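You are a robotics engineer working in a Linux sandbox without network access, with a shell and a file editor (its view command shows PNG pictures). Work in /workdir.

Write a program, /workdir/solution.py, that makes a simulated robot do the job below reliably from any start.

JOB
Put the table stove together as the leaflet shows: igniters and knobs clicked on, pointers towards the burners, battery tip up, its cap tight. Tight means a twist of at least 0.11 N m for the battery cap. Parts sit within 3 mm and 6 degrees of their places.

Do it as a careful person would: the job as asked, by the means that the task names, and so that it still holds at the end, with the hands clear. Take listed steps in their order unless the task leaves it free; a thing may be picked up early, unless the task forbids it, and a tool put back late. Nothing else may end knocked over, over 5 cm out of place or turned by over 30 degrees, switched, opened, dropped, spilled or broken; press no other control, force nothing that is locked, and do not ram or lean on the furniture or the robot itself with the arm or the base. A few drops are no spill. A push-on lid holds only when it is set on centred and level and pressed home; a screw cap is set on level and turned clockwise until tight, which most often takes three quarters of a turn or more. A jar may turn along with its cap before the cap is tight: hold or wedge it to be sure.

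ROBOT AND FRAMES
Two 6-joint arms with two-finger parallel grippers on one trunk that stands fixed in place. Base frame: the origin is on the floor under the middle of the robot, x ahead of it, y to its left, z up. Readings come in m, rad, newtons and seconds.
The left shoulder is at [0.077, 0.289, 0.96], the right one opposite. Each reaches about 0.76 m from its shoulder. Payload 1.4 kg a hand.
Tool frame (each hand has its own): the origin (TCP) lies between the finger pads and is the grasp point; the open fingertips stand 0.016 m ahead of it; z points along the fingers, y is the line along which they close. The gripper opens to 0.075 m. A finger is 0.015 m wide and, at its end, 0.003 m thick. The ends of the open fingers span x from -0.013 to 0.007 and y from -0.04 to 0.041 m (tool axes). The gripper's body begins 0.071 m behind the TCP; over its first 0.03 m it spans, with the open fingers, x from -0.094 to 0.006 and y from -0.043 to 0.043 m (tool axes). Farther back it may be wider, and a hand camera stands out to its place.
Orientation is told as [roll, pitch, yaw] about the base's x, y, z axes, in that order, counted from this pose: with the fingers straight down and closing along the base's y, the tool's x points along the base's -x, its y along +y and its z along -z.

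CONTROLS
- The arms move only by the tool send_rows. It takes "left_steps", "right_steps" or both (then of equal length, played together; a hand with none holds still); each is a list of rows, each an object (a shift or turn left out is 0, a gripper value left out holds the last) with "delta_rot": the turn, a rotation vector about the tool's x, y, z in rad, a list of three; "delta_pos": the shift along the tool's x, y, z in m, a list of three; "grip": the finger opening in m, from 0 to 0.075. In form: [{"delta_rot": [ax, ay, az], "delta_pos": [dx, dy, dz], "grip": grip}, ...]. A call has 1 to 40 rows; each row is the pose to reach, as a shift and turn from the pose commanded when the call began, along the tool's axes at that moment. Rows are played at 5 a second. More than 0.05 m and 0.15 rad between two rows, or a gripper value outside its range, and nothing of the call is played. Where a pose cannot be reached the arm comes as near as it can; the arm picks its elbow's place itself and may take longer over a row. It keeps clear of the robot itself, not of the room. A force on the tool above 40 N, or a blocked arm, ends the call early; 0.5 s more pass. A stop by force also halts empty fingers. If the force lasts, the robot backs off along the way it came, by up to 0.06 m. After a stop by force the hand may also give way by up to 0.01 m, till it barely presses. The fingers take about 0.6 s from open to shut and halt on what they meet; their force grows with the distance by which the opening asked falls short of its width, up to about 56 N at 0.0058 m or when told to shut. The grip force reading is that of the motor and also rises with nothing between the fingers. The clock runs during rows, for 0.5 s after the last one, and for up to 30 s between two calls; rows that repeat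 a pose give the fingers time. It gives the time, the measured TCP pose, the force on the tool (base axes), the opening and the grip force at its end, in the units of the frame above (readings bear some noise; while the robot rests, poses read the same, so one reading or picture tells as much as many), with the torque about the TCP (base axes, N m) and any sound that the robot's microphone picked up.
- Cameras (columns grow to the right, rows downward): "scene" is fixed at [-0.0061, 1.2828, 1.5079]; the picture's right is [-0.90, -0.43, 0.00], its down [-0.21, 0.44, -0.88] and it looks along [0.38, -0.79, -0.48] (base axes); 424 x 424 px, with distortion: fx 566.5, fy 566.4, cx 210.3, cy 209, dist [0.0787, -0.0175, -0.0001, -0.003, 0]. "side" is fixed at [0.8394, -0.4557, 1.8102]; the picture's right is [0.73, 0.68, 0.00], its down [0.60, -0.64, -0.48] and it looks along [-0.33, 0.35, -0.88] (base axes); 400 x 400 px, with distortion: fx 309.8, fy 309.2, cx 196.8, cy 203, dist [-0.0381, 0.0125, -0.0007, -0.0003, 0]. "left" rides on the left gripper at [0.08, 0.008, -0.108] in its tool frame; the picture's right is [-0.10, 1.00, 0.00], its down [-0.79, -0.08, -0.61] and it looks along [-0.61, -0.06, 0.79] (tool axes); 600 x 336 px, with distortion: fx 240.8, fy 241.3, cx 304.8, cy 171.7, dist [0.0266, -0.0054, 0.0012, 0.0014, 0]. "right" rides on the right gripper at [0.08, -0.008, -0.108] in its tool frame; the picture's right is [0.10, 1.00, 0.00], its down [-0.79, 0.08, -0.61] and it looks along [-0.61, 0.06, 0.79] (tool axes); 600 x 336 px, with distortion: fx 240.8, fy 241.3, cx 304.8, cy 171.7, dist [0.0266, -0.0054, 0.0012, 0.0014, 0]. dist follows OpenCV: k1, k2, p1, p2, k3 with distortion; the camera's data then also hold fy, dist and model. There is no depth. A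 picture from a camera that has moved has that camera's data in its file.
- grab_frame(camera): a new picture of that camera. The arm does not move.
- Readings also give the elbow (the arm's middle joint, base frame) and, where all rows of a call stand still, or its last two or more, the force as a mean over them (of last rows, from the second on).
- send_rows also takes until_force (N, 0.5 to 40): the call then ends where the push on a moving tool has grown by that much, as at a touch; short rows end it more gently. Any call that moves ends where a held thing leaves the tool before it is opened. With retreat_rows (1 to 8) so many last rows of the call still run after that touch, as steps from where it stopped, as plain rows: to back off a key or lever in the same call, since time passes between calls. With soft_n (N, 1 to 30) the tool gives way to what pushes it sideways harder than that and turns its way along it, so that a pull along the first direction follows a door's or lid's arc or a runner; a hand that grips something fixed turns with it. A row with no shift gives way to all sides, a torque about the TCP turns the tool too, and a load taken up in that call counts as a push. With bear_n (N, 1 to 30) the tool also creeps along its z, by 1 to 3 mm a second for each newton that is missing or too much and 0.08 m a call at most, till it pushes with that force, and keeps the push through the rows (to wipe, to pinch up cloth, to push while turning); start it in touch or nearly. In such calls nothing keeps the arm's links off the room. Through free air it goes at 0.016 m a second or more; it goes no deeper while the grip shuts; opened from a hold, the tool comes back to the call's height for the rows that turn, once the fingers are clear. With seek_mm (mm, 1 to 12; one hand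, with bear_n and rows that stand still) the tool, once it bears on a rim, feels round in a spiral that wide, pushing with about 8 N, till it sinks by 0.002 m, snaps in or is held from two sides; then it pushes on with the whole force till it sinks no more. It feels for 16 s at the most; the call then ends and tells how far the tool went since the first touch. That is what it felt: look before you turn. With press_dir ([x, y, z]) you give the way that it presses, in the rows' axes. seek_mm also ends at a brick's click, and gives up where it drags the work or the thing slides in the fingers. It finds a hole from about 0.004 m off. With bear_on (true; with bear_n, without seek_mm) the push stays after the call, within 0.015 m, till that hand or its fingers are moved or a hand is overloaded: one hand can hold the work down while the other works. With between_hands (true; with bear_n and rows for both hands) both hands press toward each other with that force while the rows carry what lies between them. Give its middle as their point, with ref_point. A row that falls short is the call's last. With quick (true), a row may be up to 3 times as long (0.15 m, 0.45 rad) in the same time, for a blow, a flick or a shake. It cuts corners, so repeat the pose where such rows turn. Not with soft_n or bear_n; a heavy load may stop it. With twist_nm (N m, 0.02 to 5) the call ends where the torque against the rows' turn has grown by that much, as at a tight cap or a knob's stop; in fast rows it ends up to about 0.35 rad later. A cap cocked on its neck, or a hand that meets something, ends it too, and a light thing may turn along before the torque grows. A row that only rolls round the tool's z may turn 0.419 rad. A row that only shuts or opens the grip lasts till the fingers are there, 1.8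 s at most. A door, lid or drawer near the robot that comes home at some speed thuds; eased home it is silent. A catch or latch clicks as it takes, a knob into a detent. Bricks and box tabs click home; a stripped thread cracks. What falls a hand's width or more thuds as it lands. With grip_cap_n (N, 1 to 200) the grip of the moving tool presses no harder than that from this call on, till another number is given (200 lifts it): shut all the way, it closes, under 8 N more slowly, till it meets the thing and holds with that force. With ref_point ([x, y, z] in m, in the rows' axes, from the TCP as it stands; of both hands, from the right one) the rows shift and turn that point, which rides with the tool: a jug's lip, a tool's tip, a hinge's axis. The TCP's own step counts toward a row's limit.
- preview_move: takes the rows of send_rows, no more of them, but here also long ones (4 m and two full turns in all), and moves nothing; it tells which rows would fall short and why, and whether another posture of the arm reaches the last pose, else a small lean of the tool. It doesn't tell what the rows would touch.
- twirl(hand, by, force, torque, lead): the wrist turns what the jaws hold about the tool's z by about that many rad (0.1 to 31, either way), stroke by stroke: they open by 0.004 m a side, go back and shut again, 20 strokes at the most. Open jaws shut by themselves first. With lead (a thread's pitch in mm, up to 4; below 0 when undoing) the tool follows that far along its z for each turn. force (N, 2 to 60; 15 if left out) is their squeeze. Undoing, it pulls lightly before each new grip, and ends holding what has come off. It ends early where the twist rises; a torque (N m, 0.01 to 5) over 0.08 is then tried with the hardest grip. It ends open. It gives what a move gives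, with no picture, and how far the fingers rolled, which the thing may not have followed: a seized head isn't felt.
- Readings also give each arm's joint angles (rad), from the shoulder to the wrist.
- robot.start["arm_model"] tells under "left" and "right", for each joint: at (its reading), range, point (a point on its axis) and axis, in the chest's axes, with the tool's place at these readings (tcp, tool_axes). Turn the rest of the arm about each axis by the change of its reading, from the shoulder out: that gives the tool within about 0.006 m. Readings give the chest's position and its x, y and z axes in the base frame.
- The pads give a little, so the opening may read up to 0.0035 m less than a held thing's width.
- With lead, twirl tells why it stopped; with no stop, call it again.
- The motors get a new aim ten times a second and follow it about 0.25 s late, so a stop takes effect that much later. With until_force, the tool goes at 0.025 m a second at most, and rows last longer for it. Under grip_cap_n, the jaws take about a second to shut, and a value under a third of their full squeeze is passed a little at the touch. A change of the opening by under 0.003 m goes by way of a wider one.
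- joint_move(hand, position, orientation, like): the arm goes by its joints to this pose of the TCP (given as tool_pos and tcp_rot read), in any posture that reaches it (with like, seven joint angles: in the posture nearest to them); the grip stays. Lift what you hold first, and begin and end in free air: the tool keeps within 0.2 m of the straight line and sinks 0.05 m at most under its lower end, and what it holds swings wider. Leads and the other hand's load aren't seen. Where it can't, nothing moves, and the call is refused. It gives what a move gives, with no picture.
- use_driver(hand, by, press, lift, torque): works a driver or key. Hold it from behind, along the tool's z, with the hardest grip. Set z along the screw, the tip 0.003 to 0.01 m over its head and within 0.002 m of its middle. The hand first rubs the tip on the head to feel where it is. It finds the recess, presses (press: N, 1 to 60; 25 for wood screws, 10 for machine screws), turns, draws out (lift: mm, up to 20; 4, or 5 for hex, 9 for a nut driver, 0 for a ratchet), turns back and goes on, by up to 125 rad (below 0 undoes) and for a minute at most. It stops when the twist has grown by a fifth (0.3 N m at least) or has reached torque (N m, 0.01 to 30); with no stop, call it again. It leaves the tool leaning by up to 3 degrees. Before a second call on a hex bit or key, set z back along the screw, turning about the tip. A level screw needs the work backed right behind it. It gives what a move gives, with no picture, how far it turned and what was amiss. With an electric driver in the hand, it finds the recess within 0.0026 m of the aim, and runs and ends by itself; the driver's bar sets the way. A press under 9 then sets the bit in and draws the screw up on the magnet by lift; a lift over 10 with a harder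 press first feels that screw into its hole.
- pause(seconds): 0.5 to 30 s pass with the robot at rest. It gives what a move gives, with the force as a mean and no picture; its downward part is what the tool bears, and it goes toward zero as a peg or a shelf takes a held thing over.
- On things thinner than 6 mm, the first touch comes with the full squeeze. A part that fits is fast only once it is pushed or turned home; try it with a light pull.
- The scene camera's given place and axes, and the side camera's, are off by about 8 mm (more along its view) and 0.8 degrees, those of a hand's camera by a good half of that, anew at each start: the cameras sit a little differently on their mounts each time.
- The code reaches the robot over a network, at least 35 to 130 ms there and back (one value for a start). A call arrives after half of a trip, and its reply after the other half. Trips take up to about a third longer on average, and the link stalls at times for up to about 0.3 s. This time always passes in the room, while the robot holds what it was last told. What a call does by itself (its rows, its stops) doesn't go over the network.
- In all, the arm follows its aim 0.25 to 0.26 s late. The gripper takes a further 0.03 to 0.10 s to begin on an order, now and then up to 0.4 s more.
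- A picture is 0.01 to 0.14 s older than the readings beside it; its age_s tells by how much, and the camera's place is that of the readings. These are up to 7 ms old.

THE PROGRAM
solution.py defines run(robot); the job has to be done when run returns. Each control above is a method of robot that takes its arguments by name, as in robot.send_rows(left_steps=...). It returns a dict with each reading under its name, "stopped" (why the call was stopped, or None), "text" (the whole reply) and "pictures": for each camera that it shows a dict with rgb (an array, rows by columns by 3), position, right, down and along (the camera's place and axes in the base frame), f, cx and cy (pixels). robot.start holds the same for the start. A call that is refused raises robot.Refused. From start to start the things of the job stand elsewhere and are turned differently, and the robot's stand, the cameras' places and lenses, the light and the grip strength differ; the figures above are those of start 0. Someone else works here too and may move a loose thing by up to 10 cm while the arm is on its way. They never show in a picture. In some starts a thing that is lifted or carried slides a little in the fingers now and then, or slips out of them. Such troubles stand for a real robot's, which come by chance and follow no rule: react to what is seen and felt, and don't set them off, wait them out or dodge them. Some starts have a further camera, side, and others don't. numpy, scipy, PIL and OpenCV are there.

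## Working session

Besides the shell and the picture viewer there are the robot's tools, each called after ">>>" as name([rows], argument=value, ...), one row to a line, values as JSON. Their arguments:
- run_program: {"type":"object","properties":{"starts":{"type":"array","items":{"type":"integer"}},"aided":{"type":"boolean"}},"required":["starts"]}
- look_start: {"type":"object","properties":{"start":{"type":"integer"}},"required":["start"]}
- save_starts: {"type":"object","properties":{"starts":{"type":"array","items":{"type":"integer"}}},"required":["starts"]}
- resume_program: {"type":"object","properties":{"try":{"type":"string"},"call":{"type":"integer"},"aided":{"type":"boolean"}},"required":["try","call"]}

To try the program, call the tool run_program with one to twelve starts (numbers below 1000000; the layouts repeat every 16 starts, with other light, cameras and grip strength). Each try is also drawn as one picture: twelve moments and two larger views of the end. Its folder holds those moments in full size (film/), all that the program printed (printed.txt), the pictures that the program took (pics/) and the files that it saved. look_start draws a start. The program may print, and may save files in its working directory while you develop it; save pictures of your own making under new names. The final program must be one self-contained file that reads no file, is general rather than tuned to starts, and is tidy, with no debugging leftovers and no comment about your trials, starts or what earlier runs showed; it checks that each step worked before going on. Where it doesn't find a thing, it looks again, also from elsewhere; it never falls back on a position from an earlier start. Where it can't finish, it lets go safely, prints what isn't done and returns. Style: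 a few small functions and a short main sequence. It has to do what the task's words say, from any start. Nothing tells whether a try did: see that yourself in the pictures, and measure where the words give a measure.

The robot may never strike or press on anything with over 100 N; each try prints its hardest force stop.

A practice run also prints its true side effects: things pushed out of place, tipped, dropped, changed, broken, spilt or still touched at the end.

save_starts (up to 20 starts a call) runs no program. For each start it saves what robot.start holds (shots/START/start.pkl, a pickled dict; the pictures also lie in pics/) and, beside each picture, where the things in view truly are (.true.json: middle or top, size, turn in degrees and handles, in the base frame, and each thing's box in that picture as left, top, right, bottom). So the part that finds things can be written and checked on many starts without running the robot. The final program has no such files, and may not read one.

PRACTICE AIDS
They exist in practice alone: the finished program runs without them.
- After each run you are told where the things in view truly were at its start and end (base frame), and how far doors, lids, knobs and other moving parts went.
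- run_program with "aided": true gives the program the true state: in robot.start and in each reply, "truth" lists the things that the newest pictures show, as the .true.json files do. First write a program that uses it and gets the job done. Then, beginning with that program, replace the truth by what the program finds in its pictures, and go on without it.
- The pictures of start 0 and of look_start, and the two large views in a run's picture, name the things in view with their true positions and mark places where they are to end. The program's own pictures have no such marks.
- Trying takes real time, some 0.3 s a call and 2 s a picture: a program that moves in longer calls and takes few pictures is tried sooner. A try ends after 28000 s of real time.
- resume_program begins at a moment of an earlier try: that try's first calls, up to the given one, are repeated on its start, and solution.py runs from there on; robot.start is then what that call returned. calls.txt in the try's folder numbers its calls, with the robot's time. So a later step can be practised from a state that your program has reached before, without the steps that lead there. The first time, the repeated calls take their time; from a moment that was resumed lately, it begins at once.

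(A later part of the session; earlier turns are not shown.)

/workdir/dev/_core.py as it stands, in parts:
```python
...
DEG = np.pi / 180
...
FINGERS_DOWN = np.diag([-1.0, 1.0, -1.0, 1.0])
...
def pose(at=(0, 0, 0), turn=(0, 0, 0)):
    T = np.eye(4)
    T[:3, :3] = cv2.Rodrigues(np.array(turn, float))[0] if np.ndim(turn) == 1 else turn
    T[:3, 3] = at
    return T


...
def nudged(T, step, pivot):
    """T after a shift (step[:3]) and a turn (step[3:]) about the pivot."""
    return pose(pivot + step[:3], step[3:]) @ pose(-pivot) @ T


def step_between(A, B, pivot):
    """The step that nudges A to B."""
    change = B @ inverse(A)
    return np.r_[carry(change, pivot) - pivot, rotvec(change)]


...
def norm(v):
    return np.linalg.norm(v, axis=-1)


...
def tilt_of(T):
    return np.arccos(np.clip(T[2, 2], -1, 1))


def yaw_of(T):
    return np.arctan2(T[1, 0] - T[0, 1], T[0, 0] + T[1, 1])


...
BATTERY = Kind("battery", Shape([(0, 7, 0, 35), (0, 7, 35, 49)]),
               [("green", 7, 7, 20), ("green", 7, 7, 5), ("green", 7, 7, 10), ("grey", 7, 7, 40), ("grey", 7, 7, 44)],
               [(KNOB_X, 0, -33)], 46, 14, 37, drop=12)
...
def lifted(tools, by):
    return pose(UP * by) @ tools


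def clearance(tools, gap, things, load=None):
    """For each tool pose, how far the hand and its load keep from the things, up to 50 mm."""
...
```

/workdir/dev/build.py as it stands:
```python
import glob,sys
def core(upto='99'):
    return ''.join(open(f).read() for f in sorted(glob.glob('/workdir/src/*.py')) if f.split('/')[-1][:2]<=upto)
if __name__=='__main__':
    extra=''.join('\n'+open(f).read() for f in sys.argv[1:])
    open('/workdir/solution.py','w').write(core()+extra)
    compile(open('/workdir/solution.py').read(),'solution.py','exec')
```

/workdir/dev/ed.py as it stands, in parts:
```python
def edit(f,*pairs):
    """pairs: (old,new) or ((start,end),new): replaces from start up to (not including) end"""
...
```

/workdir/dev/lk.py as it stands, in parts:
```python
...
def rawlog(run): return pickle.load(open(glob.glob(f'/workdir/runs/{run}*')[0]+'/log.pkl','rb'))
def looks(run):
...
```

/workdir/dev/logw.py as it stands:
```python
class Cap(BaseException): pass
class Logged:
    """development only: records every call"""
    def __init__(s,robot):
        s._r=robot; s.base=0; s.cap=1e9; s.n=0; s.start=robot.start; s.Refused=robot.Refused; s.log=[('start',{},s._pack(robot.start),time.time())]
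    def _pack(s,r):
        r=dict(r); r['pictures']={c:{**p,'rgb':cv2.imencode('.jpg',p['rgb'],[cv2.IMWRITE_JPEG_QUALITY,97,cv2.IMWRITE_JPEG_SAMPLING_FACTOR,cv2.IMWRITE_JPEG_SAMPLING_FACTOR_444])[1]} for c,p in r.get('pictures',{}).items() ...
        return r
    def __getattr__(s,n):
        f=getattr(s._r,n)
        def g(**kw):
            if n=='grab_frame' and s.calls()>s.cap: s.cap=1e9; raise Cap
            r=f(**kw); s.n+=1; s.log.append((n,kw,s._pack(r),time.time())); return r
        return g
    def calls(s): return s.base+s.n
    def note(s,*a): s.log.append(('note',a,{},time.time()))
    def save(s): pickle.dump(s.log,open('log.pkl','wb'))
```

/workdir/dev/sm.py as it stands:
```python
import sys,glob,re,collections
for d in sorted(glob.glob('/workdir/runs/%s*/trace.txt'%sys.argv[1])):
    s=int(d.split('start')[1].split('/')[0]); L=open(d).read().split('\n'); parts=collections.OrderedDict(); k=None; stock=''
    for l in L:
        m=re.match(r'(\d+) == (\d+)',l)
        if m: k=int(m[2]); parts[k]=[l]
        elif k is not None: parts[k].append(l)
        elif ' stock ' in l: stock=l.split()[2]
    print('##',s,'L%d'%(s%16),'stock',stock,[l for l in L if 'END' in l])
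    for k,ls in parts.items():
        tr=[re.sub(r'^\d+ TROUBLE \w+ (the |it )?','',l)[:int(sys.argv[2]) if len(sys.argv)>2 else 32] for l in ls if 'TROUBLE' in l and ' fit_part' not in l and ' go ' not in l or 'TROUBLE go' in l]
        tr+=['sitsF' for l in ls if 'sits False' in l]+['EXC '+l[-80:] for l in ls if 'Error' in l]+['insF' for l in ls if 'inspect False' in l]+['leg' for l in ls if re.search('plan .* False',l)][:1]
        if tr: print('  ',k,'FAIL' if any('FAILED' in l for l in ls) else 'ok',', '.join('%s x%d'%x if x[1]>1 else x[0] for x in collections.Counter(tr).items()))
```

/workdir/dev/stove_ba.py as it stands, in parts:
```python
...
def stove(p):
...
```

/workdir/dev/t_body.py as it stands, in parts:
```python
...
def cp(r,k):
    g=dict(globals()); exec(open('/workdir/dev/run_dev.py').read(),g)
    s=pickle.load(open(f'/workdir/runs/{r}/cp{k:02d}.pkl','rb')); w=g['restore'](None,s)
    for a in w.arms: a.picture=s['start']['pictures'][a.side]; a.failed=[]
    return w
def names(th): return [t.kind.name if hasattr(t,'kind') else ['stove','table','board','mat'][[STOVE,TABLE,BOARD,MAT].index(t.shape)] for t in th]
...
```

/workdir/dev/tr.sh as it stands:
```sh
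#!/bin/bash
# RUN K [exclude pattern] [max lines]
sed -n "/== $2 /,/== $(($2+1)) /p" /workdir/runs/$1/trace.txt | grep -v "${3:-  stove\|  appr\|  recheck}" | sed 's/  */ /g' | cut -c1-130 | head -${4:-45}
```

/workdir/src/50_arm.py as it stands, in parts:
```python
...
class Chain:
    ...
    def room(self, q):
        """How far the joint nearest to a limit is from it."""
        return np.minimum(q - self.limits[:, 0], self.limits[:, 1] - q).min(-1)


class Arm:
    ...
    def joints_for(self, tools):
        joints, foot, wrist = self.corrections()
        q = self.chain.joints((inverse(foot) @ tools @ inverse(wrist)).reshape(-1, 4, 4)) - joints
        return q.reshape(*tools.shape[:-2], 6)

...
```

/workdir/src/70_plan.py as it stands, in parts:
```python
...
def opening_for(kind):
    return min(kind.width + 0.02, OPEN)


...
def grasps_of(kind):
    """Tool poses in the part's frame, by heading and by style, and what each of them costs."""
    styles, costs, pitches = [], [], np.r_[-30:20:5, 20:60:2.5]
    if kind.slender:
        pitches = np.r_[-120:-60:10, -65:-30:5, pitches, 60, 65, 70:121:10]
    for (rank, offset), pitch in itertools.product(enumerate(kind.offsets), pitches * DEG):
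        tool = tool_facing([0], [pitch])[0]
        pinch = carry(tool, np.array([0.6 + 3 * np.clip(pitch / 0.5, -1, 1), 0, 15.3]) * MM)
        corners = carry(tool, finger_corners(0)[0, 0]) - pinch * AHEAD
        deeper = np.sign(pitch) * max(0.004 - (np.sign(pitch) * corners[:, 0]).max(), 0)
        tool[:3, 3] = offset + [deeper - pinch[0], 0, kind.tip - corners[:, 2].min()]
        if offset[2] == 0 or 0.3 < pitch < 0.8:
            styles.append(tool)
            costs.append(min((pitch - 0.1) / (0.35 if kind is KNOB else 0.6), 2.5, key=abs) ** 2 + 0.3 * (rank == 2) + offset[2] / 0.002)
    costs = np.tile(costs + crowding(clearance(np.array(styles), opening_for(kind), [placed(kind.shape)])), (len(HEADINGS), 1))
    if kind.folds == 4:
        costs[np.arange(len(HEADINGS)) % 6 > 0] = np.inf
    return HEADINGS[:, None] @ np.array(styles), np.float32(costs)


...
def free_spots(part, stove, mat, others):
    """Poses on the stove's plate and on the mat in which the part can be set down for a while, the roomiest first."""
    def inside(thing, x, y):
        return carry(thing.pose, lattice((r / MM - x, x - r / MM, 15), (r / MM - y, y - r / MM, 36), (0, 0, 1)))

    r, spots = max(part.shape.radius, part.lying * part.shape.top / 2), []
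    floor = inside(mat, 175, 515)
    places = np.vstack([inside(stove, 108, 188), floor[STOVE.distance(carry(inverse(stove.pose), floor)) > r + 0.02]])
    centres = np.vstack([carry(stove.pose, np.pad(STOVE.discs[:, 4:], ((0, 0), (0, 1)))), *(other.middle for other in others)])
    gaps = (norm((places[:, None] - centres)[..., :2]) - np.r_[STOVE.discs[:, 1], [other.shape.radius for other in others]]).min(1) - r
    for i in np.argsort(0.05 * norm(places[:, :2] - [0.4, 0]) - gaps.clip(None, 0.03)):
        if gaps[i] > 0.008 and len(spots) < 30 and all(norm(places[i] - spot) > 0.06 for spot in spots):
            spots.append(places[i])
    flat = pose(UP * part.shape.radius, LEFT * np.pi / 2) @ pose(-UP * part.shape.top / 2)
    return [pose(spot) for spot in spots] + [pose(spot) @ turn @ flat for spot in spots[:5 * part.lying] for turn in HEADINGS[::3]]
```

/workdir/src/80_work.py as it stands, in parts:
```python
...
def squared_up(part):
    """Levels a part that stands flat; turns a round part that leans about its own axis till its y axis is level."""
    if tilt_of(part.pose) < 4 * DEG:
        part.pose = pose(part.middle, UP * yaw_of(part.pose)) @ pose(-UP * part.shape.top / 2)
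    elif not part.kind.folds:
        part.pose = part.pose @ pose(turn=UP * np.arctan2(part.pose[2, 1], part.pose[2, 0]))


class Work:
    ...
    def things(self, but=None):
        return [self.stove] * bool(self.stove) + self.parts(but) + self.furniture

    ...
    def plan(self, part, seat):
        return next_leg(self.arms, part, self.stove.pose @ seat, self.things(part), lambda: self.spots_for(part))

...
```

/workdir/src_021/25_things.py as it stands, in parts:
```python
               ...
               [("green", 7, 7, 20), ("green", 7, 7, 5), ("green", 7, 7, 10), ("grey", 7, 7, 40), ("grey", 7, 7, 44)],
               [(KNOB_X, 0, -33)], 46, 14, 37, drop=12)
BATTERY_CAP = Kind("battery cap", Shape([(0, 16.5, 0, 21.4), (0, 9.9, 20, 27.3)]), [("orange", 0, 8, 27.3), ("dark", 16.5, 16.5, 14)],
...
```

```bash
cd /workdir; python dev/build.py dev/logw.py dev/run_dev.py; cd dev; cat > t_b4.py <<'EOF'
from t_body import *
def why2(w,p,n=5):
    k=p.kind; g,style=grasps_of(k); th=w.things(p); N=names(th)
    for a in w.arms:
        T=(p.pose@g).reshape(-1,4,4); room=np.minimum(*(a.chain.room(a.joints_for(lifted(T,u))) for u in (0,.025))); ok=room>-0.05; T=T[ok]; room=room[ok]; st=style.ravel()[ok]
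        if not len(T): continue
        G=np.array([clearance(lifted(T,.002),(opening_for(k),k.width),[t]) for t in th])
        for j in np.argsort(-G.min(0))[:n]: print(' ',a.side,'style %.0f room %.2f pitch %.0f head %.0f roll %.0f z %.0f'%(st[j],room[j],np.arccos(-T[j,2,2])/DEG,np.arctan2(T[j,1,2],T[j,0,2])/DEG,np.arcsin(T[j,2,1])/DEG,T[j,2,3]*1e3),*['%s %.1f'%(N[m],G[m,j]*1e3) for m in np.argsort(G[:,j])[:2]])
if __name__=='__main__':
  for r,ks in (('019_start1076',(561,575,598)),('018_start1060',())):
    w=cp(r,16); A=looks(r); p=[p for p in w.loose if p.kind is BATTERY][0]
    print(r,'mat',w.mat.pose[:2,3],yaw_of(w.mat.pose)/DEG,'stove',w.stove.pose[:2,3],'bat',p.pose[:3,3],p.pose[:3,2]); why2(w,p); print(w.plan(p,BATTERY.seats[0]).cost)
    for k in ks:
        k=min(x for x in A if x>k); p.pose=[T for n,T in A[k].things if n=='battery'][0]; print(k,p.pose[:3,3],p.pose[:3,2]); why2(w,p,3)
EOF
python t_b4.py; cd ..; bash dev/tr.sh 018_start1060 16 | head -24; H=70 S=400 python dev/lk.py 019_start1076:559,561,598,602,604,605
```

```text
019_start1076 mat [ 0.5  -0.08] -0.9999999999999938 stove [ 0.52 -0.08] bat [ 0.68 -0.26  0.75] [ 0.74 -0.01  0.68]
  right style 6 room 0.57 pitch 59 head 34 roll 22 z 782 board -0.2 mat 2.9
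  right style 6 room 0.25 pitch 45 head 21 roll 11 z 785 stove -9.9 board 2.4
  right style 6 room 0.27 pitch 43 head -1 roll -0 z 785 stove -10.8 small pan support -3.2
  right style 6 room 0.24 pitch 67 head 48 roll 31 z 781 mat -12.5 board -3.7
  right style 6 room 0.95 pitch 64 head 15 roll 11 z 782 stove -14.1 mat -13.1
inf
563 [ 0.68 -0.26  0.75] [0.74 0.02 0.67]
  right style 6 room 0.48 pitch 59 head 36 roll 22 z 783 board -1.5 mat 5.4
  right style 6 room 0.12 pitch 44 head 23 roll 11 z 785 stove -3.7 board 1.0
  right style 6 room 0.65 pitch 54 head 20 roll 11 z 784 stove -7.5 board 2.8
577 [ 0.68 -0.26  0.75] [0.73 0.   0.68]
  right style 6 room 0.54 pitch 59 head 35 roll 22 z 783 board -0.7 mat 3.2
  right style 6 room 0.22 pitch 45 head 22 roll 11 z 785 stove -6.4 board 1.8
  right style 6 room 0.69 pitch 54 head 19 roll 11 z 784 stove -10.3 board 3.6
812 == 16 battery cpu 398
812 plan right 33.9 False
816 inspect True 0.25 moved -5.0 0.4 -2.6 at 681.4 -259.5 745.8 tilt 44
816 plan right 19.8 False
834 picked right z 743.8 pitch -90 gap 12.9
836 load 0.63 sur 1.4 step 0.2 -0.0 1.3 at -22.4 156.8 58.9 tilt 0.3 gap 12.9 UNSURE
838 load 0.59 sur 1.2 step 0.0 -0.1 1.1 at -22.9 152.7 49.2 tilt 0.0 gap 12.9
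840 load 0.59 sur 1.1 step 0.5 -0.1 -1.1 at -19.7 150.8 36.4 tilt 0.3 gap 12.9
843 plan left 2.0 True
848 inspect True 0.66 moved 1.4 -0.4 3.0 at 420.7 70.8 805.3 tilt 0
848 plan left 2.0 True
859 picked left z 805.4 pitch -20 gap 12.7
861 load 0.76 sur 0.8 step 0.4 -0.6 0.2 at -2.3 -2.9 66.3 tilt 0.6 gap 12.7
863 load 0.76 sur 0.7 step 0.3 -0.4 0.2 at -1.4 2.4 61.6 tilt 0.9 gap 12.7
868 load 0.70 sur 0.5 step 0.3 -0.3 0.2 at -1.6 1.1 47.4 tilt 0.7 gap 12.7
873 load 0.73 sur 0.7 step 0.3 -0.4 0.2 at -0.2 -0.9 51.8 tilt 0.5 gap 12.7
876 send {'bear_n': 3} t2311 F 0.9 -1.1 5.7 Mz 0.09 []
877 load 0.31 sur 0.3 step 0.2 -0.1 0.2 at -0.7 0.4 13.3 tilt 0.7 gap 12.7
880 sits True 0.89 -0.4 0.5 -0.2 tilt 0.5 yaw -0.0
880 == 17 battery cap cpu 430Traceback (most recent call last):
  File "/workdir/dev/t_b4.py", line 14, in <module>
    k=min(x for x in A if x>k); p.pose=[T for n,T in A[k].things if n=='battery'][0]; print(k,p.pose[:3,3],p.pose[:3,2]); why2(w,p,3)
                                       ~~~~~~~~~~~~~~~~~~~~~~~~~~~~~~~~~~~~~~~~~~^^^
IndexError: list index out of range
```

View /workdir/v/a.png

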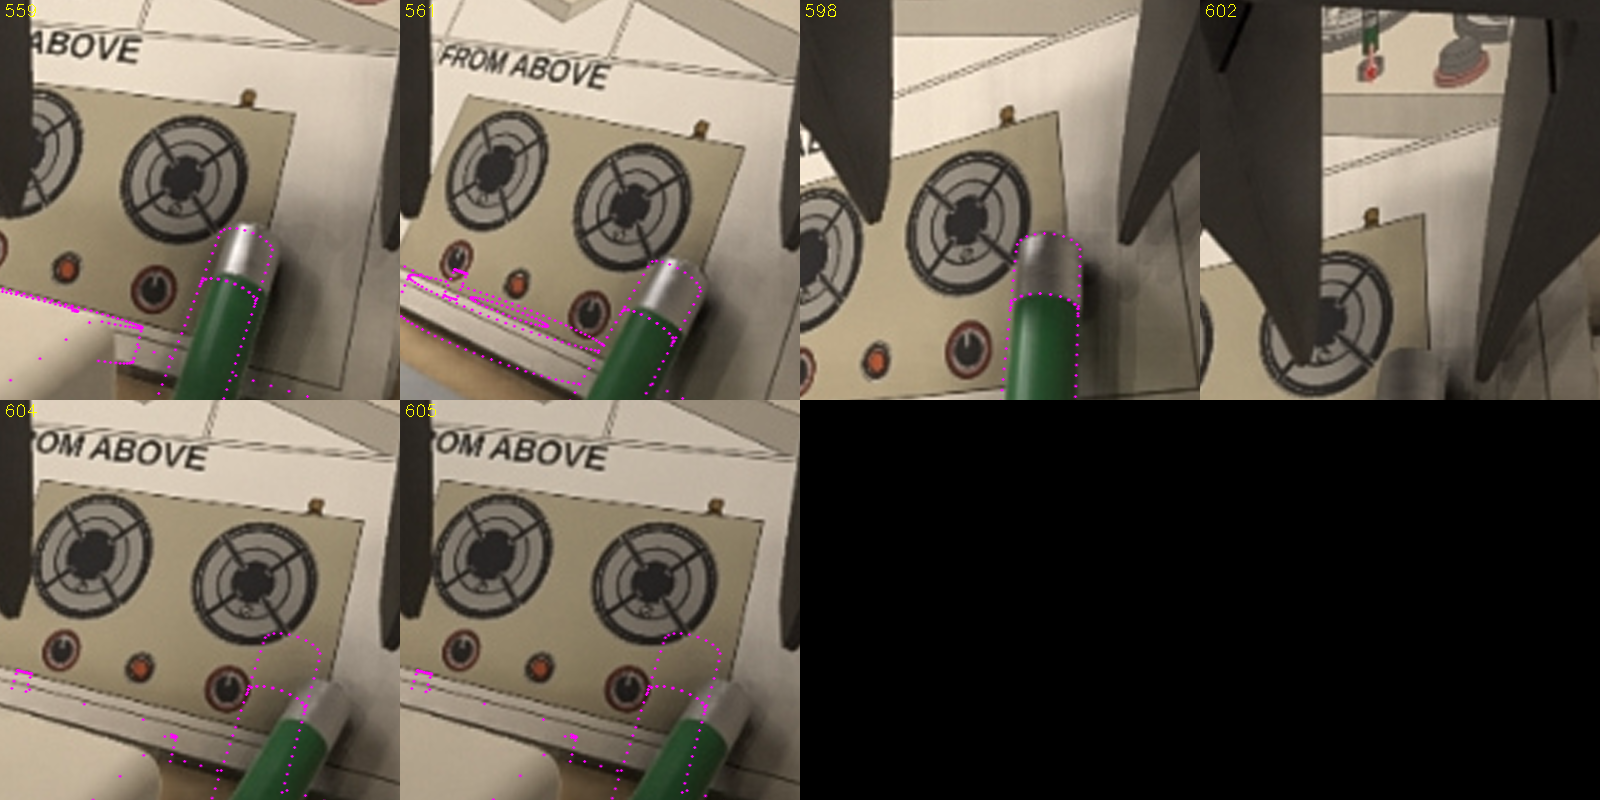

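```bash
cd /workdir; cat > /tmp/e4.py <<'EOF'
import sys; sys.path.insert(0,'dev')
from ed import edit
edit('src/70_plan.py',
 ("if offset[2] == 0 or 0.3 < pitch < 0.8:","if offset[2] == 0 or (0.3 < pitch < 0.8 if offset[2] > 0 else abs(pitch) > 1.3):"),
 ("+ offset[2] / 0.002)","+ 2.5 * (offset[2] != 0))"),
 ("    r, spots = max(part.shape.radius, part.lying * part.shape.top / 2), []\n","    toppled = part.kind.slender and tilt_of(part.pose) > 30 * DEG\n    r, spots = max(part.shape.radius, toppled * part.shape.top / 2), []\n"),
 ("spots[:5 * part.lying]","spots[:5 * toppled]"))
edit('src/25_things.py',("46, 14, 37, drop=12)","46, 14, 37, [(0, 0, 0), (0, 0, -10)], drop=12)"))
EOF
python /tmp/e4.py; python dev/build.py dev/logw.py dev/run_dev.py; cd dev; cat > t_b5.py <<'EOF'
from t_b4 import *
r='019_start1076'; w=cp(r,16); A=looks(r); p=[p for p in w.loose if p.kind is BATTERY][0]; P0=p.pose
for T0 in (P0,[T for n,T in A[563].things if n=='battery'][0],nudged(P0,np.r_[.003,-.004,-.004,0,14*DEG,0],P0[:3,3])):
    p.pose=T0; out=[]
    for _ in range(4):
        t=time.time(); leg=w.plan(p,BATTERY.seats[0]); T=p.pose@leg.grasp
        out.append('%s %.0f rel %.0f dz %.0f tool %.0f -> tilt %.0f z %.0f (%.0fs)'%(leg.arm.side,leg.cost,np.degrees(np.arctan2(norm(leg.grasp[:2,2]),-leg.grasp[2,2])),leg.grasp[2,3]*1e3,np.arccos(-T[2,2])/DEG,tilt_of(leg.target)/DEG,leg.target[2,3]*1e3,time.time()-t)); p.pose=leg.target; squared_up(p)
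        if leg.last or leg.cost==np.inf: break
    print(*out,sep=' | ')
EOF
python t_b5.py
```

```text
right 28 rel 90 dz 33 tool 50 -> tilt 90 z 757 (19s) | right 8 rel 55 dz 51 tool 35 -> tilt 0 z 772 (1s)
right 36 rel 100 dz 40 tool 59 -> tilt 90 z 757 (18s) | right 8 rel 55 dz 51 tool 35 -> tilt 0 z 772 (1s)
left inf rel 120 dz 34 tool 59 -> tilt 0 z 772 (19s)
```

```bash
cd /workdir; echo '{}' > dev/cfg.json; python dev/build.py dev/logw.py dev/run_dev.py; rm -rf src_021; cp -r src src_023
```

```text
(no output)
```

>>> run_program(starts=[1115,1114,1090,1092,1103])

```text
start 1115: the program ran to its end; ended at 2883 s after 1268 calls; force stops 0; side effects: none; picture: runs/023_start1115/film.png
truly, at the start (base frame, m): table stove body middle [0.624, -0.074, 0.788], turned 86.0 degrees; large spill ring middle [0.703, 0.22, 0.756], turned -90.0 degrees; large burner base middle [0.578, 0.18, 0.761], turned -90.0 degrees; large flame ring middle [0.556, 0.3, 0.756], turned 134.0 degrees; large burner cap middle [0.525, 0.437, 0.757], turned 65.0 degrees; large pan support middle [0.701, 0.396, 0.778], turned -81.0 degrees; knob collar middle [0.417, 0.251, 0.752], turned 20.0 degrees; small spill ring middle [0.682, -0.41, 0.756], turned -118.0 degrees; small burner base middle [0.557, -0.378, 0.761], turned -85.0 degrees; small flame ring middle [0.532, -0.596, 0.754], turned 168.0 degrees; small burner cap middle [0.411, -0.506, 0.752], turned 103.0 degrees; small pan support middle [0.71, -0.581, 0.778], turned 98.0 degrees; knob collar middle [0.408, -0.388, 0.75], turned -12.0 degrees; battery middle [0.407, -0.276, 0.765], turned 30.0 degrees; igniter middle [0.47, 0.325, 0.762], turned -162.0 degrees; control knob middle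 [0.505, 0.157, 0.761], turned 167.0 degrees
truly, at the end (base frame, m): table stove body middle [0.554, -0.073, 0.788], turned 82.0 degrees; large spill ring middle [0.702, 0.22, 0.756], turned -90.0 degrees; large burner base middle [0.519, -0.165, 0.819], turned -99.0 degrees; large flame ring middle [0.52, -0.166, 0.832], turned 134.0 degrees; large burner cap middle [0.52, -0.166, 0.839], turned 26.0 degrees; large pan support middle [0.52, -0.168, 0.833], turned -93.0 degrees; knob collar middle [0.654, 0.007, 0.809], turned -70.0 degrees; small spill ring middle [0.548, 0.024, 0.811], turned -98.0 degrees; small burner base middle [0.548, 0.024, 0.819], turned -31.0 degrees; small flame ring middle [0.548, 0.024, 0.832], turned -92.0 degrees; small burner cap middle [0.548, 0.024, 0.839], turned 124.0 degrees; small pan support middle [0.549, 0.025, 0.833], turned 171.0 degrees; knob collar middle [0.626, -0.18, 0.809], turned -5.0 degrees; battery middle [0.64, -0.086, 0.797], turned 7.0 degrees; igniter middle [0.577, 0.019, 0.83], turned -153.0 degrees; control knob middle [0.739, -0.001, 0.761], turned 60.0 degrees

start 1114: the program ran to its end; ended at 2780 s after 1113 calls; force stops 1, the hardest at 40 N; side effects: none; picture: runs/023_start1114/film.png
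truly, at the start (base frame, m): table stove body middle [0.424, -0.12, 0.788], turned -90.0 degrees; large spill ring middle [0.503, 0.17, 0.756], turned -90.0 degrees; large burner base middle [0.378, 0.13, 0.761], turned -90.0 degrees; large flame ring middle [0.373, 0.225, 0.756], turned -90.0 degrees; large burner cap middle [0.242, 0.344, 0.757], turned -132.0 degrees; large pan support middle [0.467, 0.394, 0.778], turned -78.0 degrees; knob collar middle [0.231, 0.256, 0.754], turned -50.0 degrees; small spill ring middle [0.503, -0.41, 0.756], turned -90.0 degrees; small burner base middle [0.309, -0.508, 0.761], turned -96.0 degrees; small flame ring middle [0.363, -0.361, 0.756], turned 91.0 degrees; small burner cap middle [0.33, -0.653, 0.752], turned -16.0 degrees; small pan support middle [0.491, -0.615, 0.778], turned 68.0 degrees; knob collar middle [0.234, -0.482, 0.754], turned 28.0 degrees; battery middle [0.193, -0.131, 0.765], turned -71.0 degrees; igniter middle [0.321, 0.124, 0.762], turned 176.0 degrees; control knob middle [0.209, 0.19, 0.756], turned 83.0 degrees
truly, at the end (base frame, m): table stove body middle [0.427, -0.12, 0.788], turned -90.0 degrees; large spill ring middle [0.447, -0.026, 0.811], turned -115.0 degrees; large burner base middle [0.448, -0.025, 0.819], turned -54.0 degrees; large flame ring middle [0.448, -0.025, 0.832], turned -56.0 degrees; large burner cap middle [0.448, -0.025, 0.839], turned 33.0 degrees; large pan support middle [0.446, -0.027, 0.833], turned -174.0 degrees; knob collar middle [0.34, -0.025, 0.809], turned -133.0 degrees; small spill ring middle [0.448, -0.214, 0.811], turned -72.0 degrees; small burner base middle [0.448, -0.215, 0.819], turned -76.0 degrees; small flame ring middle [0.448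, -0.214, 0.832], turned 110.0 degrees; small burner cap middle [0.448, -0.214, 0.839], turned -3.0 degrees; small pan support middle [0.449, -0.214, 0.833], turned -180.0 degrees; knob collar middle [0.34, -0.215, 0.809], turned 79.0 degrees; battery middle [0.34, -0.121, 0.797], turned -113.0 degrees; igniter middle [0.41, -0.025, 0.83], turned 150.0 degrees; control knob middle [0.34, -0.216, 0.825], turned -89.0 degrees

start 1090: the program ran to its end; ended at 1912 s after 839 calls; force stops 0; side effects: none; picture: runs/023_start1090/film.png
truly, at the start (base frame, m): table stove body middle [0.474, -0.02, 0.788], turned -90.0 degrees; large spill ring middle [0.553, 0.27, 0.756], turned -90.0 degrees; large burner base middle [0.428, 0.23, 0.761], turned -90.0 degrees; large flame ring middle [0.402, 0.329, 0.756], turned -177.0 degrees; large burner cap middle [0.406, 0.435, 0.757], turned -5.0 degrees; large pan support middle [0.538, 0.425, 0.778], turned -90.0 degrees; knob collar middle [0.288, 0.326, 0.754], turned 33.0 degrees; small spill ring middle [0.537, -0.314, 0.756], turned 167.0 degrees; small burner base middle [0.259, -0.23, 0.751], turned 159.0 degrees; small flame ring middle [0.318, -0.441, 0.756], turned -79.0 degrees; small burner cap middle [0.388, -0.534, 0.757], turned 63.0 degrees; small pan support middle [0.538, -0.465, 0.778], turned -90.0 degrees; knob collar middle [0.342, -0.308, 0.754], turned 65.0 degrees; battery middle [0.306, 0.019, 0.775], turned -151.0 degrees; igniter middle [0.246, 0.056, 0.746], turned 91.0 degrees; control knob middle [0.29, 0.456, 0.761], turned 63.0 degrees
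truly, at the end (base frame, m): table stove body middle [0.488, -0.021, 0.788], turned -88.0 degrees; large spill ring middle [0.505, 0.074, 0.811], turned -86.0 degrees; large burner base middle [0.506, 0.075, 0.819], turned -45.0 degrees; large flame ring middle [0.506, 0.075, 0.832], turned 94.0 degrees; large burner cap middle [0.506, 0.075, 0.839], turned 130.0 degrees; large pan support middle [0.507, 0.074, 0.833], turned -178.0 degrees; knob collar middle [0.398, 0.07, 0.809], turned 48.0 degrees; small spill ring middle [0.514, -0.115, 0.811], turned -164.0 degrees; small burner base middle [0.514, -0.115, 0.819], turned 85.0 degrees; small flame ring middle [0.514, -0.116, 0.832], turned -93.0 degrees; small burner cap middle [0.514, -0.116, 0.839], turned 139.0 degrees; small pan support middle [0.514, -0.115, 0.833], turned 2.0 degrees; knob collar middle [0.406, -0.12, 0.809], turned 111.0 degrees; battery middle [0.401, -0.025, 0.797], turned -165.0 degrees; igniter middle [0.484, -0.117, 0.83], turned 151.0 degrees; control knob middle [0.397, 0.07, 0.825], turned -88.0 degrees

start 1092: the program ran to its end; ended at 2429 s after 1081 calls; force stops 1, the hardest at 40 N; side effects: none; picture: runs/023_start1092/film.png
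truly, at the start (base frame, m): table stove body middle [0.524, -0.07, 0.788], turned -90.0 degrees; large spill ring middle [0.603, 0.22, 0.756], turned -90.0 degrees; large burner base middle [0.466, 0.384, 0.761], turned 95.0 degrees; large flame ring middle [0.473, 0.275, 0.756], turned -90.0 degrees; large burner cap middle [0.351, 0.364, 0.757], turned 59.0 degrees; large pan support middle [0.588, 0.375, 0.778], turned -90.0 degrees; knob collar middle [0.315, 0.114, 0.752], turned -79.0 degrees; small spill ring middle [0.701, -0.382, 0.754], turned -86.0 degrees; small burner base middle [0.368, -0.239, 0.761], turned 8.0 degrees; small flame ring middle [0.357, -0.156, 0.756], turned 125.0 degrees; small burner cap middle [0.436, -0.563, 0.757], turned -143.0 degrees; small pan support middle [0.564, -0.579, 0.778], turned 78.0 degrees; knob collar middle [0.408, -0.363, 0.754], turned 20.0 degrees; battery middle [0.703, -0.244, 0.765], turned 34.0 degrees; igniter middle [0.406, 0.178, 0.762], turned 162.0 degrees; control knob middle [0.328, 0.177, 0.761], turned 120.0 degrees
truly, at the end (base frame, m): table stove body middle [0.524, -0.07, 0.788], turned -90.0 degrees; large spill ring middle [0.545, 0.024, 0.811], turned -102.0 degrees; large burner base middle [0.546, 0.025, 0.819], turned 94.0 degrees; large flame ring middle [0.546, 0.024, 0.832], turned -180.0 degrees; large burner cap middle [0.546, 0.024, 0.839], turned -47.0 degrees; large pan support middle [0.545, 0.024, 0.833], turned -180.0 degrees; knob collar middle [0.437, 0.024, 0.809], turned 174.0 degrees; small spill ring middle [0.546, -0.165, 0.811], turned -87.0 degrees; small burner base middle [0.546, -0.165, 0.819], turned -7.0 degrees; small flame ring middle [0.546,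 -0.166, 0.832], turned 138.0 degrees; small burner cap middle [0.547, -0.166, 0.839], turned 96.0 degrees; small pan support middle [0.547, -0.166, 0.833], turned 180.0 degrees; knob collar middle [0.437, -0.165, 0.809], turned 48.0 degrees; battery middle [0.709, -0.247, 0.755], turned 58.0 degrees; igniter middle [0.515, -0.165, 0.83], turned 57.0 degrees; control knob middle [0.437, 0.025, 0.825], turned -90.0 degrees

start 1103: the program ran to its end; ended at 1639 s after 739 calls; force stops 0; side effects: none; picture: runs/023_start1103/film.png
truly, at the start (base frame, m): table stove body middle [0.474, -0.07, 0.788], turned -90.0 degrees; large spill ring middle [0.553, 0.22, 0.756], turned -90.0 degrees; large burner base middle [0.428, 0.18, 0.761], turned -90.0 degrees; large flame ring middle [0.39, 0.26, 0.756], turned -63.0 degrees; large burner cap middle [0.319, 0.362, 0.757], turned 129.0 degrees; large pan support middle [0.536, 0.413, 0.778], turned 157.0 degrees; knob collar middle [0.289, 0.145, 0.754], turned 38.0 degrees; small spill ring middle [0.53, -0.333, 0.756], turned 92.0 degrees; small burner base middle [0.421, -0.512, 0.761], turned 111.0 degrees; small flame ring middle [0.403, -0.437, 0.756], turned 136.0 degrees; small burner cap middle [0.311, -0.548, 0.757], turned -154.0 degrees; small pan support middle [0.538, -0.515, 0.778], turned -90.0 degrees; knob collar middle [0.4, -0.325, 0.754], turned 76.0 degrees; battery middle [0.318, -0.276, 0.775], turned 60.0 degrees; igniter middle [0.328, -0.147, 0.762], turned -56.0 degrees; control knob middle [0.651, 0.273, 0.751], turned -85.0 degrees
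truly, at the end (base frame, m): table stove body middle [0.474, -0.07, 0.788], turned -90.0 degrees; large spill ring middle [0.496, 0.025, 0.811], turned -103.0 degrees; large burner base middle [0.495, 0.025, 0.819], turned -61.0 degrees; large flame ring middle [0.495, 0.026, 0.832], turned -154.0 degrees; large burner cap middle [0.494, 0.026, 0.839], turned 9.0 degrees; large pan support middle [0.497, 0.025, 0.833], turned 90.0 degrees; knob collar middle [0.387, 0.025, 0.809], turned -23.0 degrees; small spill ring middle [0.495, -0.164, 0.811], turned 116.0 degrees; small burner base middle [0.496, -0.165, 0.819], turned 157.0 degrees; small flame ring middle [0.496, -0.165, 0.832], turned -134.0 degrees; small burner cap middle [0.496, -0.165, 0.839], turned 114.0 degrees; small pan support middle [0.496, -0.165, 0.833], turned 0.0 degrees; knob collar middle [0.387, -0.165, 0.809], turned 120.0 degrees; battery middle [0.387, -0.069, 0.797], turned 120.0 degrees; control knob middle [0.387, -0.165, 0.825], turned -90.0 degrees; igniter middle [0.465, -0.165, 0.83], turned 119.0 degrees
```

```bash
cd /workdir; python dev/sm.py 023; for s in 1115 1114 1090 1092; do echo "#### $s"; grep "TROUBLE\|FAILED\|drag\|refind\|inspect False\|search\|sits False\|orce" runs/023_start$s/trace.txt | grep -v "TROUBLE \(pick\|place\|fit_part\|move_stove\)" | cut -c1-135 | head -48; done
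```

```text
## 1090 L2 stock 18 ['839 END cpu 305']
   3 ok stove did not move, leg
## 1092 L4 stock 18 ['1081 END cpu 289']
   0 ok arm was stopped on its way x2
   5 ok arm was stopped on its way x2
   16 FAIL has been moved x2, insF x2, leg
## 1103 L15 stock 18 ['739 END cpu 167']
   14 ok sitsF
## 1114 L10 stock 17 ['1113 END cpu 757']
   3 FAIL arm was stopped on its way x10, grasp missed it, has been moved x2, leg
   14 ok sitsF
   15 ok leg
   17 ok stove did not move, hand did not get to it
## 1115 L11 stock 18 ['1268 END cpu 222']
   0 FAIL has been moved x2, stove did not move
   4 ok arm was stopped on its way x2
   10 ok sitsF
   14 ok leg
   15 FAIL leg
#### 1115
78 TROUBLE recheck it has been moved
140  drag right -86.9 -0.0 -0.0 got -72.8 -5.7 0.0 gap 23.0 pitch 57
145  refind 1.7 4.6 yaw -4.8 from origin -71.1 -1.1
163  drag right -15.8 1.1 0.0 got -0.6 -0.4 -0.0 gap 23.0 pitch 41
168  refind 1.3 -1.7 yaw -0.0 from origin -70.3 -3.2
187  drag right -16.6 3.2 0.0 got -1.2 -0.5 0.0 gap 23.0 pitch 41
192  refind 1.2 -0.5 yaw 0.0 from origin -70.3 -4.2
210  drag right -16.6 4.2 0.0 got -1.3 -0.2 -0.0 gap 22.7 pitch 42
215  refind 1.4 -1.5 yaw -0.1 from origin -70.2 -6.0
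215 FAILED 0 the stove did not move
351 TROUBLE go the arm was stopped on its way
664  sits False 0.83 4.9 -3.7 -0.8 tilt 1.2 yaw 2.2
1220 FAILED 15 cap
#### 1114
172 TROUBLE go the arm was stopped on its way
184 TROUBLE go the arm was stopped on its way
212   send  t638 F 0.9 0.7 2.3 Mz -0.02 stopped in row 1 (left hand): the force on the tool passed its limit at 40 N (the readings are 
225 TROUBLE go the arm was stopped on its way
237 TROUBLE go the arm was stopped on its way
261 TROUBLE recheck it has been moved
273 TROUBLE go the arm was stopped on its way
273 FAILED 3 the arm was stopped on its way
639  sits False
785  search 24 True 0.34 197.1 -151.7 763.3
845  drag right 30.0 0.0 0.0 got 2.0 -1.0 0.0 gap 22.3 pitch 4
849  refind -1.0 0.6 yaw 0.1 from origin 1.0 -0.4
868  drag right 29.0 0.4 0.0 got 1.5 -1.7 0.0 gap 22.5 pitch 4
872  refind -1.9 2.1 yaw 0.4 from origin 0.6 -0.0
891  drag right 29.4 0.0 0.0 got 2.1 -1.0 0.0 gap 22.5 pitch 3
895  refind -1.7 0.2 yaw 0.2 from origin 1.0 -0.8
914  drag right 29.0 0.8 0.0 got 1.7 -1.5 0.0 gap 22.7 pitch 4
918  refind -1.4 1.1 yaw 0.1 from origin 1.3 -1.1
#### 1090
184  drag right 30.0 0.0 0.0 got 14.9 -5.9 0.0 gap 22.3 pitch 6
188  refind -0.4 2.8 yaw 2.4 from origin 14.5 -3.1
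206  drag right 15.5 3.1 0.0 got 1.1 -0.2 0.0 gap 22.1 pitch 7
210  refind 0.2 -0.1 yaw -0.3 from origin 15.8 -3.5
228  drag right 14.2 3.5 0.0 got 1.5 0.0 0.0 gap 21.9 pitch 7
232  refind -1.0 1.1 yaw -0.0 from origin 16.4 -2.4
250  drag right 13.6 2.4 0.0 got 1.0 0.2 -0.0 gap 22.1 pitch 7
254  refind 0.0 0.2 yaw -0.1 from origin 17.4 -1.9
#### 1092
89 TROUBLE go the arm was stopped on its way
222   send {'bear_n': 8, 'seek_mm': 5} t503 F 2.5 -2.3 2.1 Mz 0.00 stopped in row 7 (left hand): the force on the tool passed its limit
346 TROUBLE go the arm was stopped on its way
719 TROUBLE recheck it has been moved
728  inspect False 0.36 moved 0.0 0.0 0.0 at 688.9 -250.0 742.9 tilt 42
778  search 24 False False
827  search 24 False False
877  search 24 True 0.24 254.1 465.3 753.5
888  inspect False 0.24 moved 0.0 0.0 0.0 at 278.6 464.9 752.7 tilt 88
937  search 24 False False
966 FAILED 16 cap
```

```bash
cd /workdir; sed -n '/^12[0-9] .*push/,/^163  drag/p' runs/023_start1115/trace.txt | grep "push\|drag\|send" | cut -c1-110; echo; sed -n '/^83[0-9] .*push/,/^845  drag/p' runs/023_start1114/trace.txt | cut -c1-110; echo;  sed -n '/^17[0-9] .*push/,/^184  drag/p' runs/023_start1090/trace.txt | cut -c1-110; for s in 1092 1115 1114; do grep -B5 -m2 "TROUBLE go" runs/023_start$s/trace.txt | cut -c1-160; echo; done
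```

```text
124   push -13.0 -0.0 -0.0 F 15.2 2.1 2.3 moved 8.0 1.9 -0.9 
125   push -15.0 -0.3 0.0 F 19.9 3.6 -0.5 moved 15.1 2.2 -2.4 
126   push -18.0 -0.6 0.0 F 19.8 2.2 0.6 moved 13.3 0.5 -2.3 
127   push -20.7 -0.7 0.0 F 20.7 1.1 0.4 moved 13.2 0.7 -2.4 
128   push -23.4 -0.8 0.0 F 20.0 0.5 1.7 moved 10.0 0.8 -2.6 
129   push -25.7 -0.9 0.0 F 20.6 0.3 0.8 moved 12.6 0.6 -2.8 
130   push -28.3 -1.0 0.0 F 20.8 0.5 0.4 moved 11.7 -0.3 -2.6 
131   push -30.8 -1.0 0.0 F 18.0 -0.7 1.9 moved 10.1 -1.4 -2.6 
132   push -33.1 -0.8 0.0 F 18.1 -1.2 0.5 moved 10.6 -1.2 -2.6 
133   push -35.5 -0.7 0.0 F 18.8 -1.4 -0.1 moved 10.5 -1.1 -2.5 
134   push -37.9 -0.5 0.0 F 19.0 -2.3 -0.5 moved 10.4 -1.0 -2.5 
135   push -40.2 -0.4 0.0 F 18.5 -1.5 0.7 moved 10.3 -1.0 -2.5 
136   push -42.6 -0.3 0.0 F 21.0 0.4 0.3 moved 10.4 -1.1 -2.5 
137   push -44.9 -0.2 0.0 F 20.6 -0.6 0.5 moved 10.3 -1.0 -2.5 
138   push -47.2 -0.1 0.0 F 20.0 -0.5 0.1 moved 10.2 -0.8 -2.5 
139   push -49.5 -0.0 0.0 F 18.5 -1.7 0.1 moved 10.0 -1.0 -2.4 
140  drag right -86.9 -0.0 -0.0 got -72.8 -5.7 0.0 gap 23.0 pitch 57
154   push -13.0 0.9 0.0 F 14.4 0.3 2.3 moved 7.1 1.0 -1.4 
155   push -14.9 0.8 0.0 F 16.3 0.0 1.1 moved 12.1 1.4 -1.7 
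156   push -17.5 0.7 0.0 F 12.6 -3.5 0.3 moved 11.5 1.8 -1.7 
157   push -19.9 0.5 0.0 F 18.8 -1.0 3.2 moved 11.3 2.4 -1.7 
158   push -22.4 0.3 0.0 F 18.8 0.0 2.4 moved 11.2 2.3 -1.8 
159   push -24.8 0.0 0.0 F 14.3 -2.9 0.4 moved 10.9 2.0 -1.9 
160   push -27.3 -0.2 0.0 F 14.9 -1.4 1.4 moved 10.9 1.9 -1.8 
161   push -29.7 -0.4 0.0 F 15.2 -2.2 0.3 moved 10.9 1.9 -1.8 
162   push -32.1 -0.6 0.0 F 13.6 -1.9 0.9 moved 10.8 1.9 -1.9 
163  drag right -15.8 1.1 0.0 got -0.6 -0.4 -0.0 gap 23.0 pitch 41

835   push 13.0 0.0 0.0 F -17.8 -2.9 -6.5 moved -6.9 -2.7 0.2 
836   push 14.9 0.3 0.0 F -20.5 -2.4 -7.0 moved -15.7 -3.4 0.3 
837   push 18.0 0.8 0.0 F -24.4 -1.2 -6.5 moved -24.2 -4.4 0.3 
838   push 22.1 1.3 0.0 F -24.5 -2.1 -8.1 moved -24.0 -4.4 0.4 
839   push 26.3 1.9 0.0 F -25.3 -2.8 -7.7 moved -23.9 -4.3 0.4 
840   push 30.4 2.4 0.0 F -23.3 -1.9 -8.6 moved -23.8 -4.3 0.5 
841   push 34.5 2.9 0.0 F -22.9 -2.1 -7.3 moved -23.4 -4.2 0.6 
842   push 38.6 3.5 0.0 F -22.9 -2.7 -8.5 moved -23.3 -4.3 0.6 
843   push 42.6 4.0 0.0 F -23.2 -3.1 -8.0 moved -23.2 -4.3 0.6 
844   push 46.6 4.6 0.0 F -24.0 -2.3 -6.9 moved -23.1 -4.3 0.4 
845  drag right 30.0 0.0 0.0 got 2.0 -1.0 0.0 gap 22.3 pitch 4

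174   push 13.0 0.0 0.0 F -17.3 -4.9 -4.1 moved -7.1 -0.7 0.3 
175   push 14.9 0.1 0.0 F -21.1 -5.2 -5.5 moved -15.5 -1.0 0.3 
176   push 18.0 0.2 0.0 F -20.3 -6.4 -6.9 moved -12.1 -7.0 0.6 
177   push 20.5 1.1 0.0 F -22.7 -8.4 -5.9 moved -11.8 -6.8 0.5 
178   push 23.1 2.0 0.0 F -23.0 -9.2 -5.2 moved -11.7 -6.6 0.4 
179   push 25.6 2.8 0.0 F -23.0 -9.9 -6.4 moved -11.9 -6.3 0.4 
180   push 28.2 3.6 0.0 F -18.5 -7.9 -5.5 moved -11.8 -6.2 0.5 
181   push 30.7 4.4 0.0 F -20.7 -7.9 -5.8 moved -11.9 -6.1 0.5 
182   push 33.3 5.2 0.0 F -19.7 -8.6 -5.6 moved -11.9 -6.1 0.5 
183   push 35.8 6.0 0.0 F -20.1 -7.3 -5.8 moved -11.8 -6.0 0.5 
184  drag right 30.0 0.0 0.0 got 14.9 -5.9 0.0 gap 22.3 pitch 6
83   appr -0.7 0.5 0.9 | 0.2 0.1 0.0
84   recheck 0.59 sur 1.5 step 0.1 0.1 0.1 
87  picked left z 750.0 pitch 10 gap 2.0
89   ease 1.2 2.4 0.6
89   send  t220 F -7.9 4.1 -2.3 Mz -0.03 stopped in row 8 (left hand): the held thing left the tool; the commanded pose is now the measured o  []
89 TROUBLE go the arm was stopped on its way
--
340   recheck 0.55 sur 0.9 step -0.2 -0.1 0.5 
341   appr -0.7 -0.5 -0.4 | 0.2 0.1 -0.1
342   recheck 0.58 sur 0.6 step -0.3 -0.1 0.0 
344  picked right z 749.3 pitch -22 gap 42.2
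346   send  t780 F 4.6 0.8 -0.6 Mz 0.07 stopped in row 9 (right hand): the held thing left the tool; the commanded pose is now the measured   []
346 TROUBLE go the arm was stopped on its way

345   appr -0.5 0.3 0.2 | 0.0 0.3 0.1
346   recheck 0.67 sur 0.4 step 0.2 -0.0 -0.1 
349  picked left z 749.2 pitch -45 gap 56.8
351   ease 1.2 3.7 -0.9
351   send  t741 F 1.7 -0.6 0.7 Mz 0.05 stopped in row 8 (left hand): the held thing left the tool; the commanded pose is now the measured o  []
351 TROUBLE go the arm was stopped on its way

168   stove 0.68 len 633 sur 1.6 step 1.1 -0.2 0.5
170  inspect True 0.45 moved 0.7 0.5 1.7 at 211.5 275.4 753.3 tilt 90
170   plan left 18.9 False
172   ease 3.2 0.7 -0.5
172   send  t442 F 0.9 -0.1 2.2 Mz 0.04 row 11 (row 11: the arm would meet the robot's body; short by 0.014 m and 0.0 rad)  []
172 TROUBLE go the arm was stopped on its way
--
180   stove 0.68 len 775 sur 1.3 step 0.8 -0.0 0.3
182  inspect True 0.45 moved 2.2 -0.3 -2.2 at 213.7 275.1 751.2 tilt 90
182   plan left 30.0 False
184   ease 5.7 1.3 -0.9
184   send  t526 F 0.4 -0.5 2.1 Mz 0.05 row 12 (row 12: the arm would meet the robot's body; short by 0.005 m and 0.0 rad)  []
184 TROUBLE go the arm was stopped on its way
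```

```bash
cd /workdir; head -c 600 runs/023_start1114/trace.txt | tail -c 10; grep "stock" runs/023_start1114/trace.txt | cut -c1-330; bash dev/tr.sh 023_start1114 3 "  stove\|  appr\|TROUBLE pick\|  ease" 60; cat > dev/t_aim.py <<'EOF'
from lk import *
run,side,lo,hi=sys.argv[1:5]; k=0; aim=None
for n,kw,r,t in rawlog(run)[1:]:
    if n=='note': continue
    k+=1
    if n=='joint_move' and kw['hand']==side: aim=pose(kw['position'],Rotation.from_euler('xyz',kw['orientation']).as_matrix())@FINGERS_DOWN
    if n=='send_rows' and side+'_steps' in kw:
        row=kw[side+'_steps'][-1]; aim=aim@pose(row['delta_pos'],row['delta_rot'])
        if int(lo)<=k<=int(hi):
            R=pose(r[side+'_tool_pos'],Rotation.from_euler('xyz',r[side+'_tcp_rot']).as_matrix())@FINGERS_DOWN; s=step_between(R,aim,R[:3,3]); print(k,(s[:3]*1e3).round(),'%.0f mm %.3f rad'%(norm(s[:3])*1e3,norm(s[3:])),r['stopped'])
EOF
cd dev; python t_aim.py 023_start1114 right 835 840;  python t_aim.py 023_start1115 right 124 129; python t_aim.py 023_start1115 right 156 158
```

```text
.4 step -272 stock 17 lcap:0.87 lsupp:0.84 kknob:0.83 ssupp:0.81 lring:0.80 kcoll:0.79 kcoll:0.78 kknob:0.69 lring:0.68 lbase:0.67 sring:0.65 sring:0.61 iigni:0.60 sbase:0.58 bcap:0.58 iigni:0.44 scap:0.28 mat 406.1 -121.7
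159 == 3 igniter cpu 67
159 plan left 23.7 False
170 inspect True 0.45 moved 0.7 0.5 1.7 at 211.5 275.4 753.3 tilt 90
170 plan left 18.9 False
172 send t442 F 0.9 -0.1 2.2 Mz 0.04 row 11 (row 11: the arm would meet the robot's body; short by 0.014 m and 0.0 rad) []
172 TROUBLE go the arm was stopped on its way
172 plan left 23.8 False
182 inspect True 0.45 moved 2.2 -0.3 -2.2 at 213.7 275.1 751.2 tilt 90
182 plan left 30.0 False
184 send t526 F 0.4 -0.5 2.1 Mz 0.05 row 12 (row 12: the arm would meet the robot's body; short by 0.005 m and 0.0 rad) []
184 TROUBLE go the arm was stopped on its way
184 plan left 34.0 False
194 inspect True 0.50 moved 0.3 0.1 -1.0 at 214.0 275.2 750.4 tilt 91
194 plan left 39.5 False
198 recheck 0.49 sur 2.1 step -2.1 0.3 3.2 
200 recheck 0.47 sur 1.2 step -0.8 -0.1 0.2 
205 recheck 0.49 sur 0.7 step -0.3 -0.1 0.1 
210 recheck 0.31 sur 1.2 step -0.6 -0.1 0.0 
212 send t638 F 0.9 0.7 2.3 Mz -0.02 stopped in row 1 (left hand): the force on the tool passed its limit at 40 N (the readings ar
213 plan left 26.9 False
223 inspect True 0.42 moved 0.7 0.3 0.8 at 211.9 275.6 754.8 tilt 91
223 plan left 25.7 False
225 send t724 F 1.2 0.2 2.2 Mz 0.06 row 10 (row 10: the arm would meet the robot's body; short by 0.008 m and 0.0 rad) []
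225 TROUBLE go the arm was stopped on its way
225 plan left 26.9 False
235 inspect True 0.49 moved 1.8 -0.2 -2.6 at 213.6 275.4 752.2 tilt 91
235 plan left 32.0 False
237 send t808 F 1.6 -0.9 2.5 Mz 0.02 row 14 (row 14: the arm would meet the robot's body; short by 0.003 m and 0.0 rad) []
237 TROUBLE go the arm was stopped on its way
237 plan left 33.3 False
247 inspect True 0.49 moved -0.3 0.0 -1.2 at 213.4 275.4 751.0 tilt 91
247 plan left 38.6 False
250 recheck 0.49 sur 1.3 step 1.4 0.0 0.3 
252 recheck 0.34 sur 0.8 step 0.4 0.0 0.4 
256 recheck 0.43 sur 0.3 step 0.1 0.0 0.1 
261 TROUBLE recheck it has been moved
261 plan left 37.9 False
271 inspect True 0.49 moved -1.1 0.1 -0.8 at 213.9 275.5 750.9 tilt 91
271 plan left 40.4 False
273 send t997 F -0.1 -0.5 2.0 Mz 0.06 row 10 (row 10: the arm would meet the robot's body; short by 0.008 m and 0.0 rad) []
273 TROUBLE go the arm was stopped on its way
273 TROUBLE fit_part the arm was stopped on its way
273 FAILED 3 the arm was stopped on its way
273 == 4 large burner base cpu 524
835 [66. 10. 25.] 71 mm 0.237 rad None
836 [84. 11. 31.] 90 mm 0.299 rad None
837 [107.  12.  40.] 115 mm 0.392 rad None
838 [110.  14.  42.] 119 mm 0.407 rad None
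839 [110.  15.  42.] 119 mm 0.410 rad None
840 [110.  15.  42.] 119 mm 0.410 rad None
124 [-44.   8. -42.] 62 mm 0.205 rad None
125 [-58.   6. -48.] 75 mm 0.259 rad None
126 [-65.   7. -56.] 86 mm 0.291 rad None
127 [-75.   6. -64.] 99 mm 0.328 rad None
128 [-82.   4. -71.] 108 mm 0.359 rad None
129 [-87.   3. -71.] 112 mm 0.373 rad None
156 [-80.  10. -47.] 93 mm 0.310 rad None
157 [-90.  10. -53.] 105 mm 0.349 rad None
158 [-92.   9. -54.] 107 mm 0.360 rad None
```

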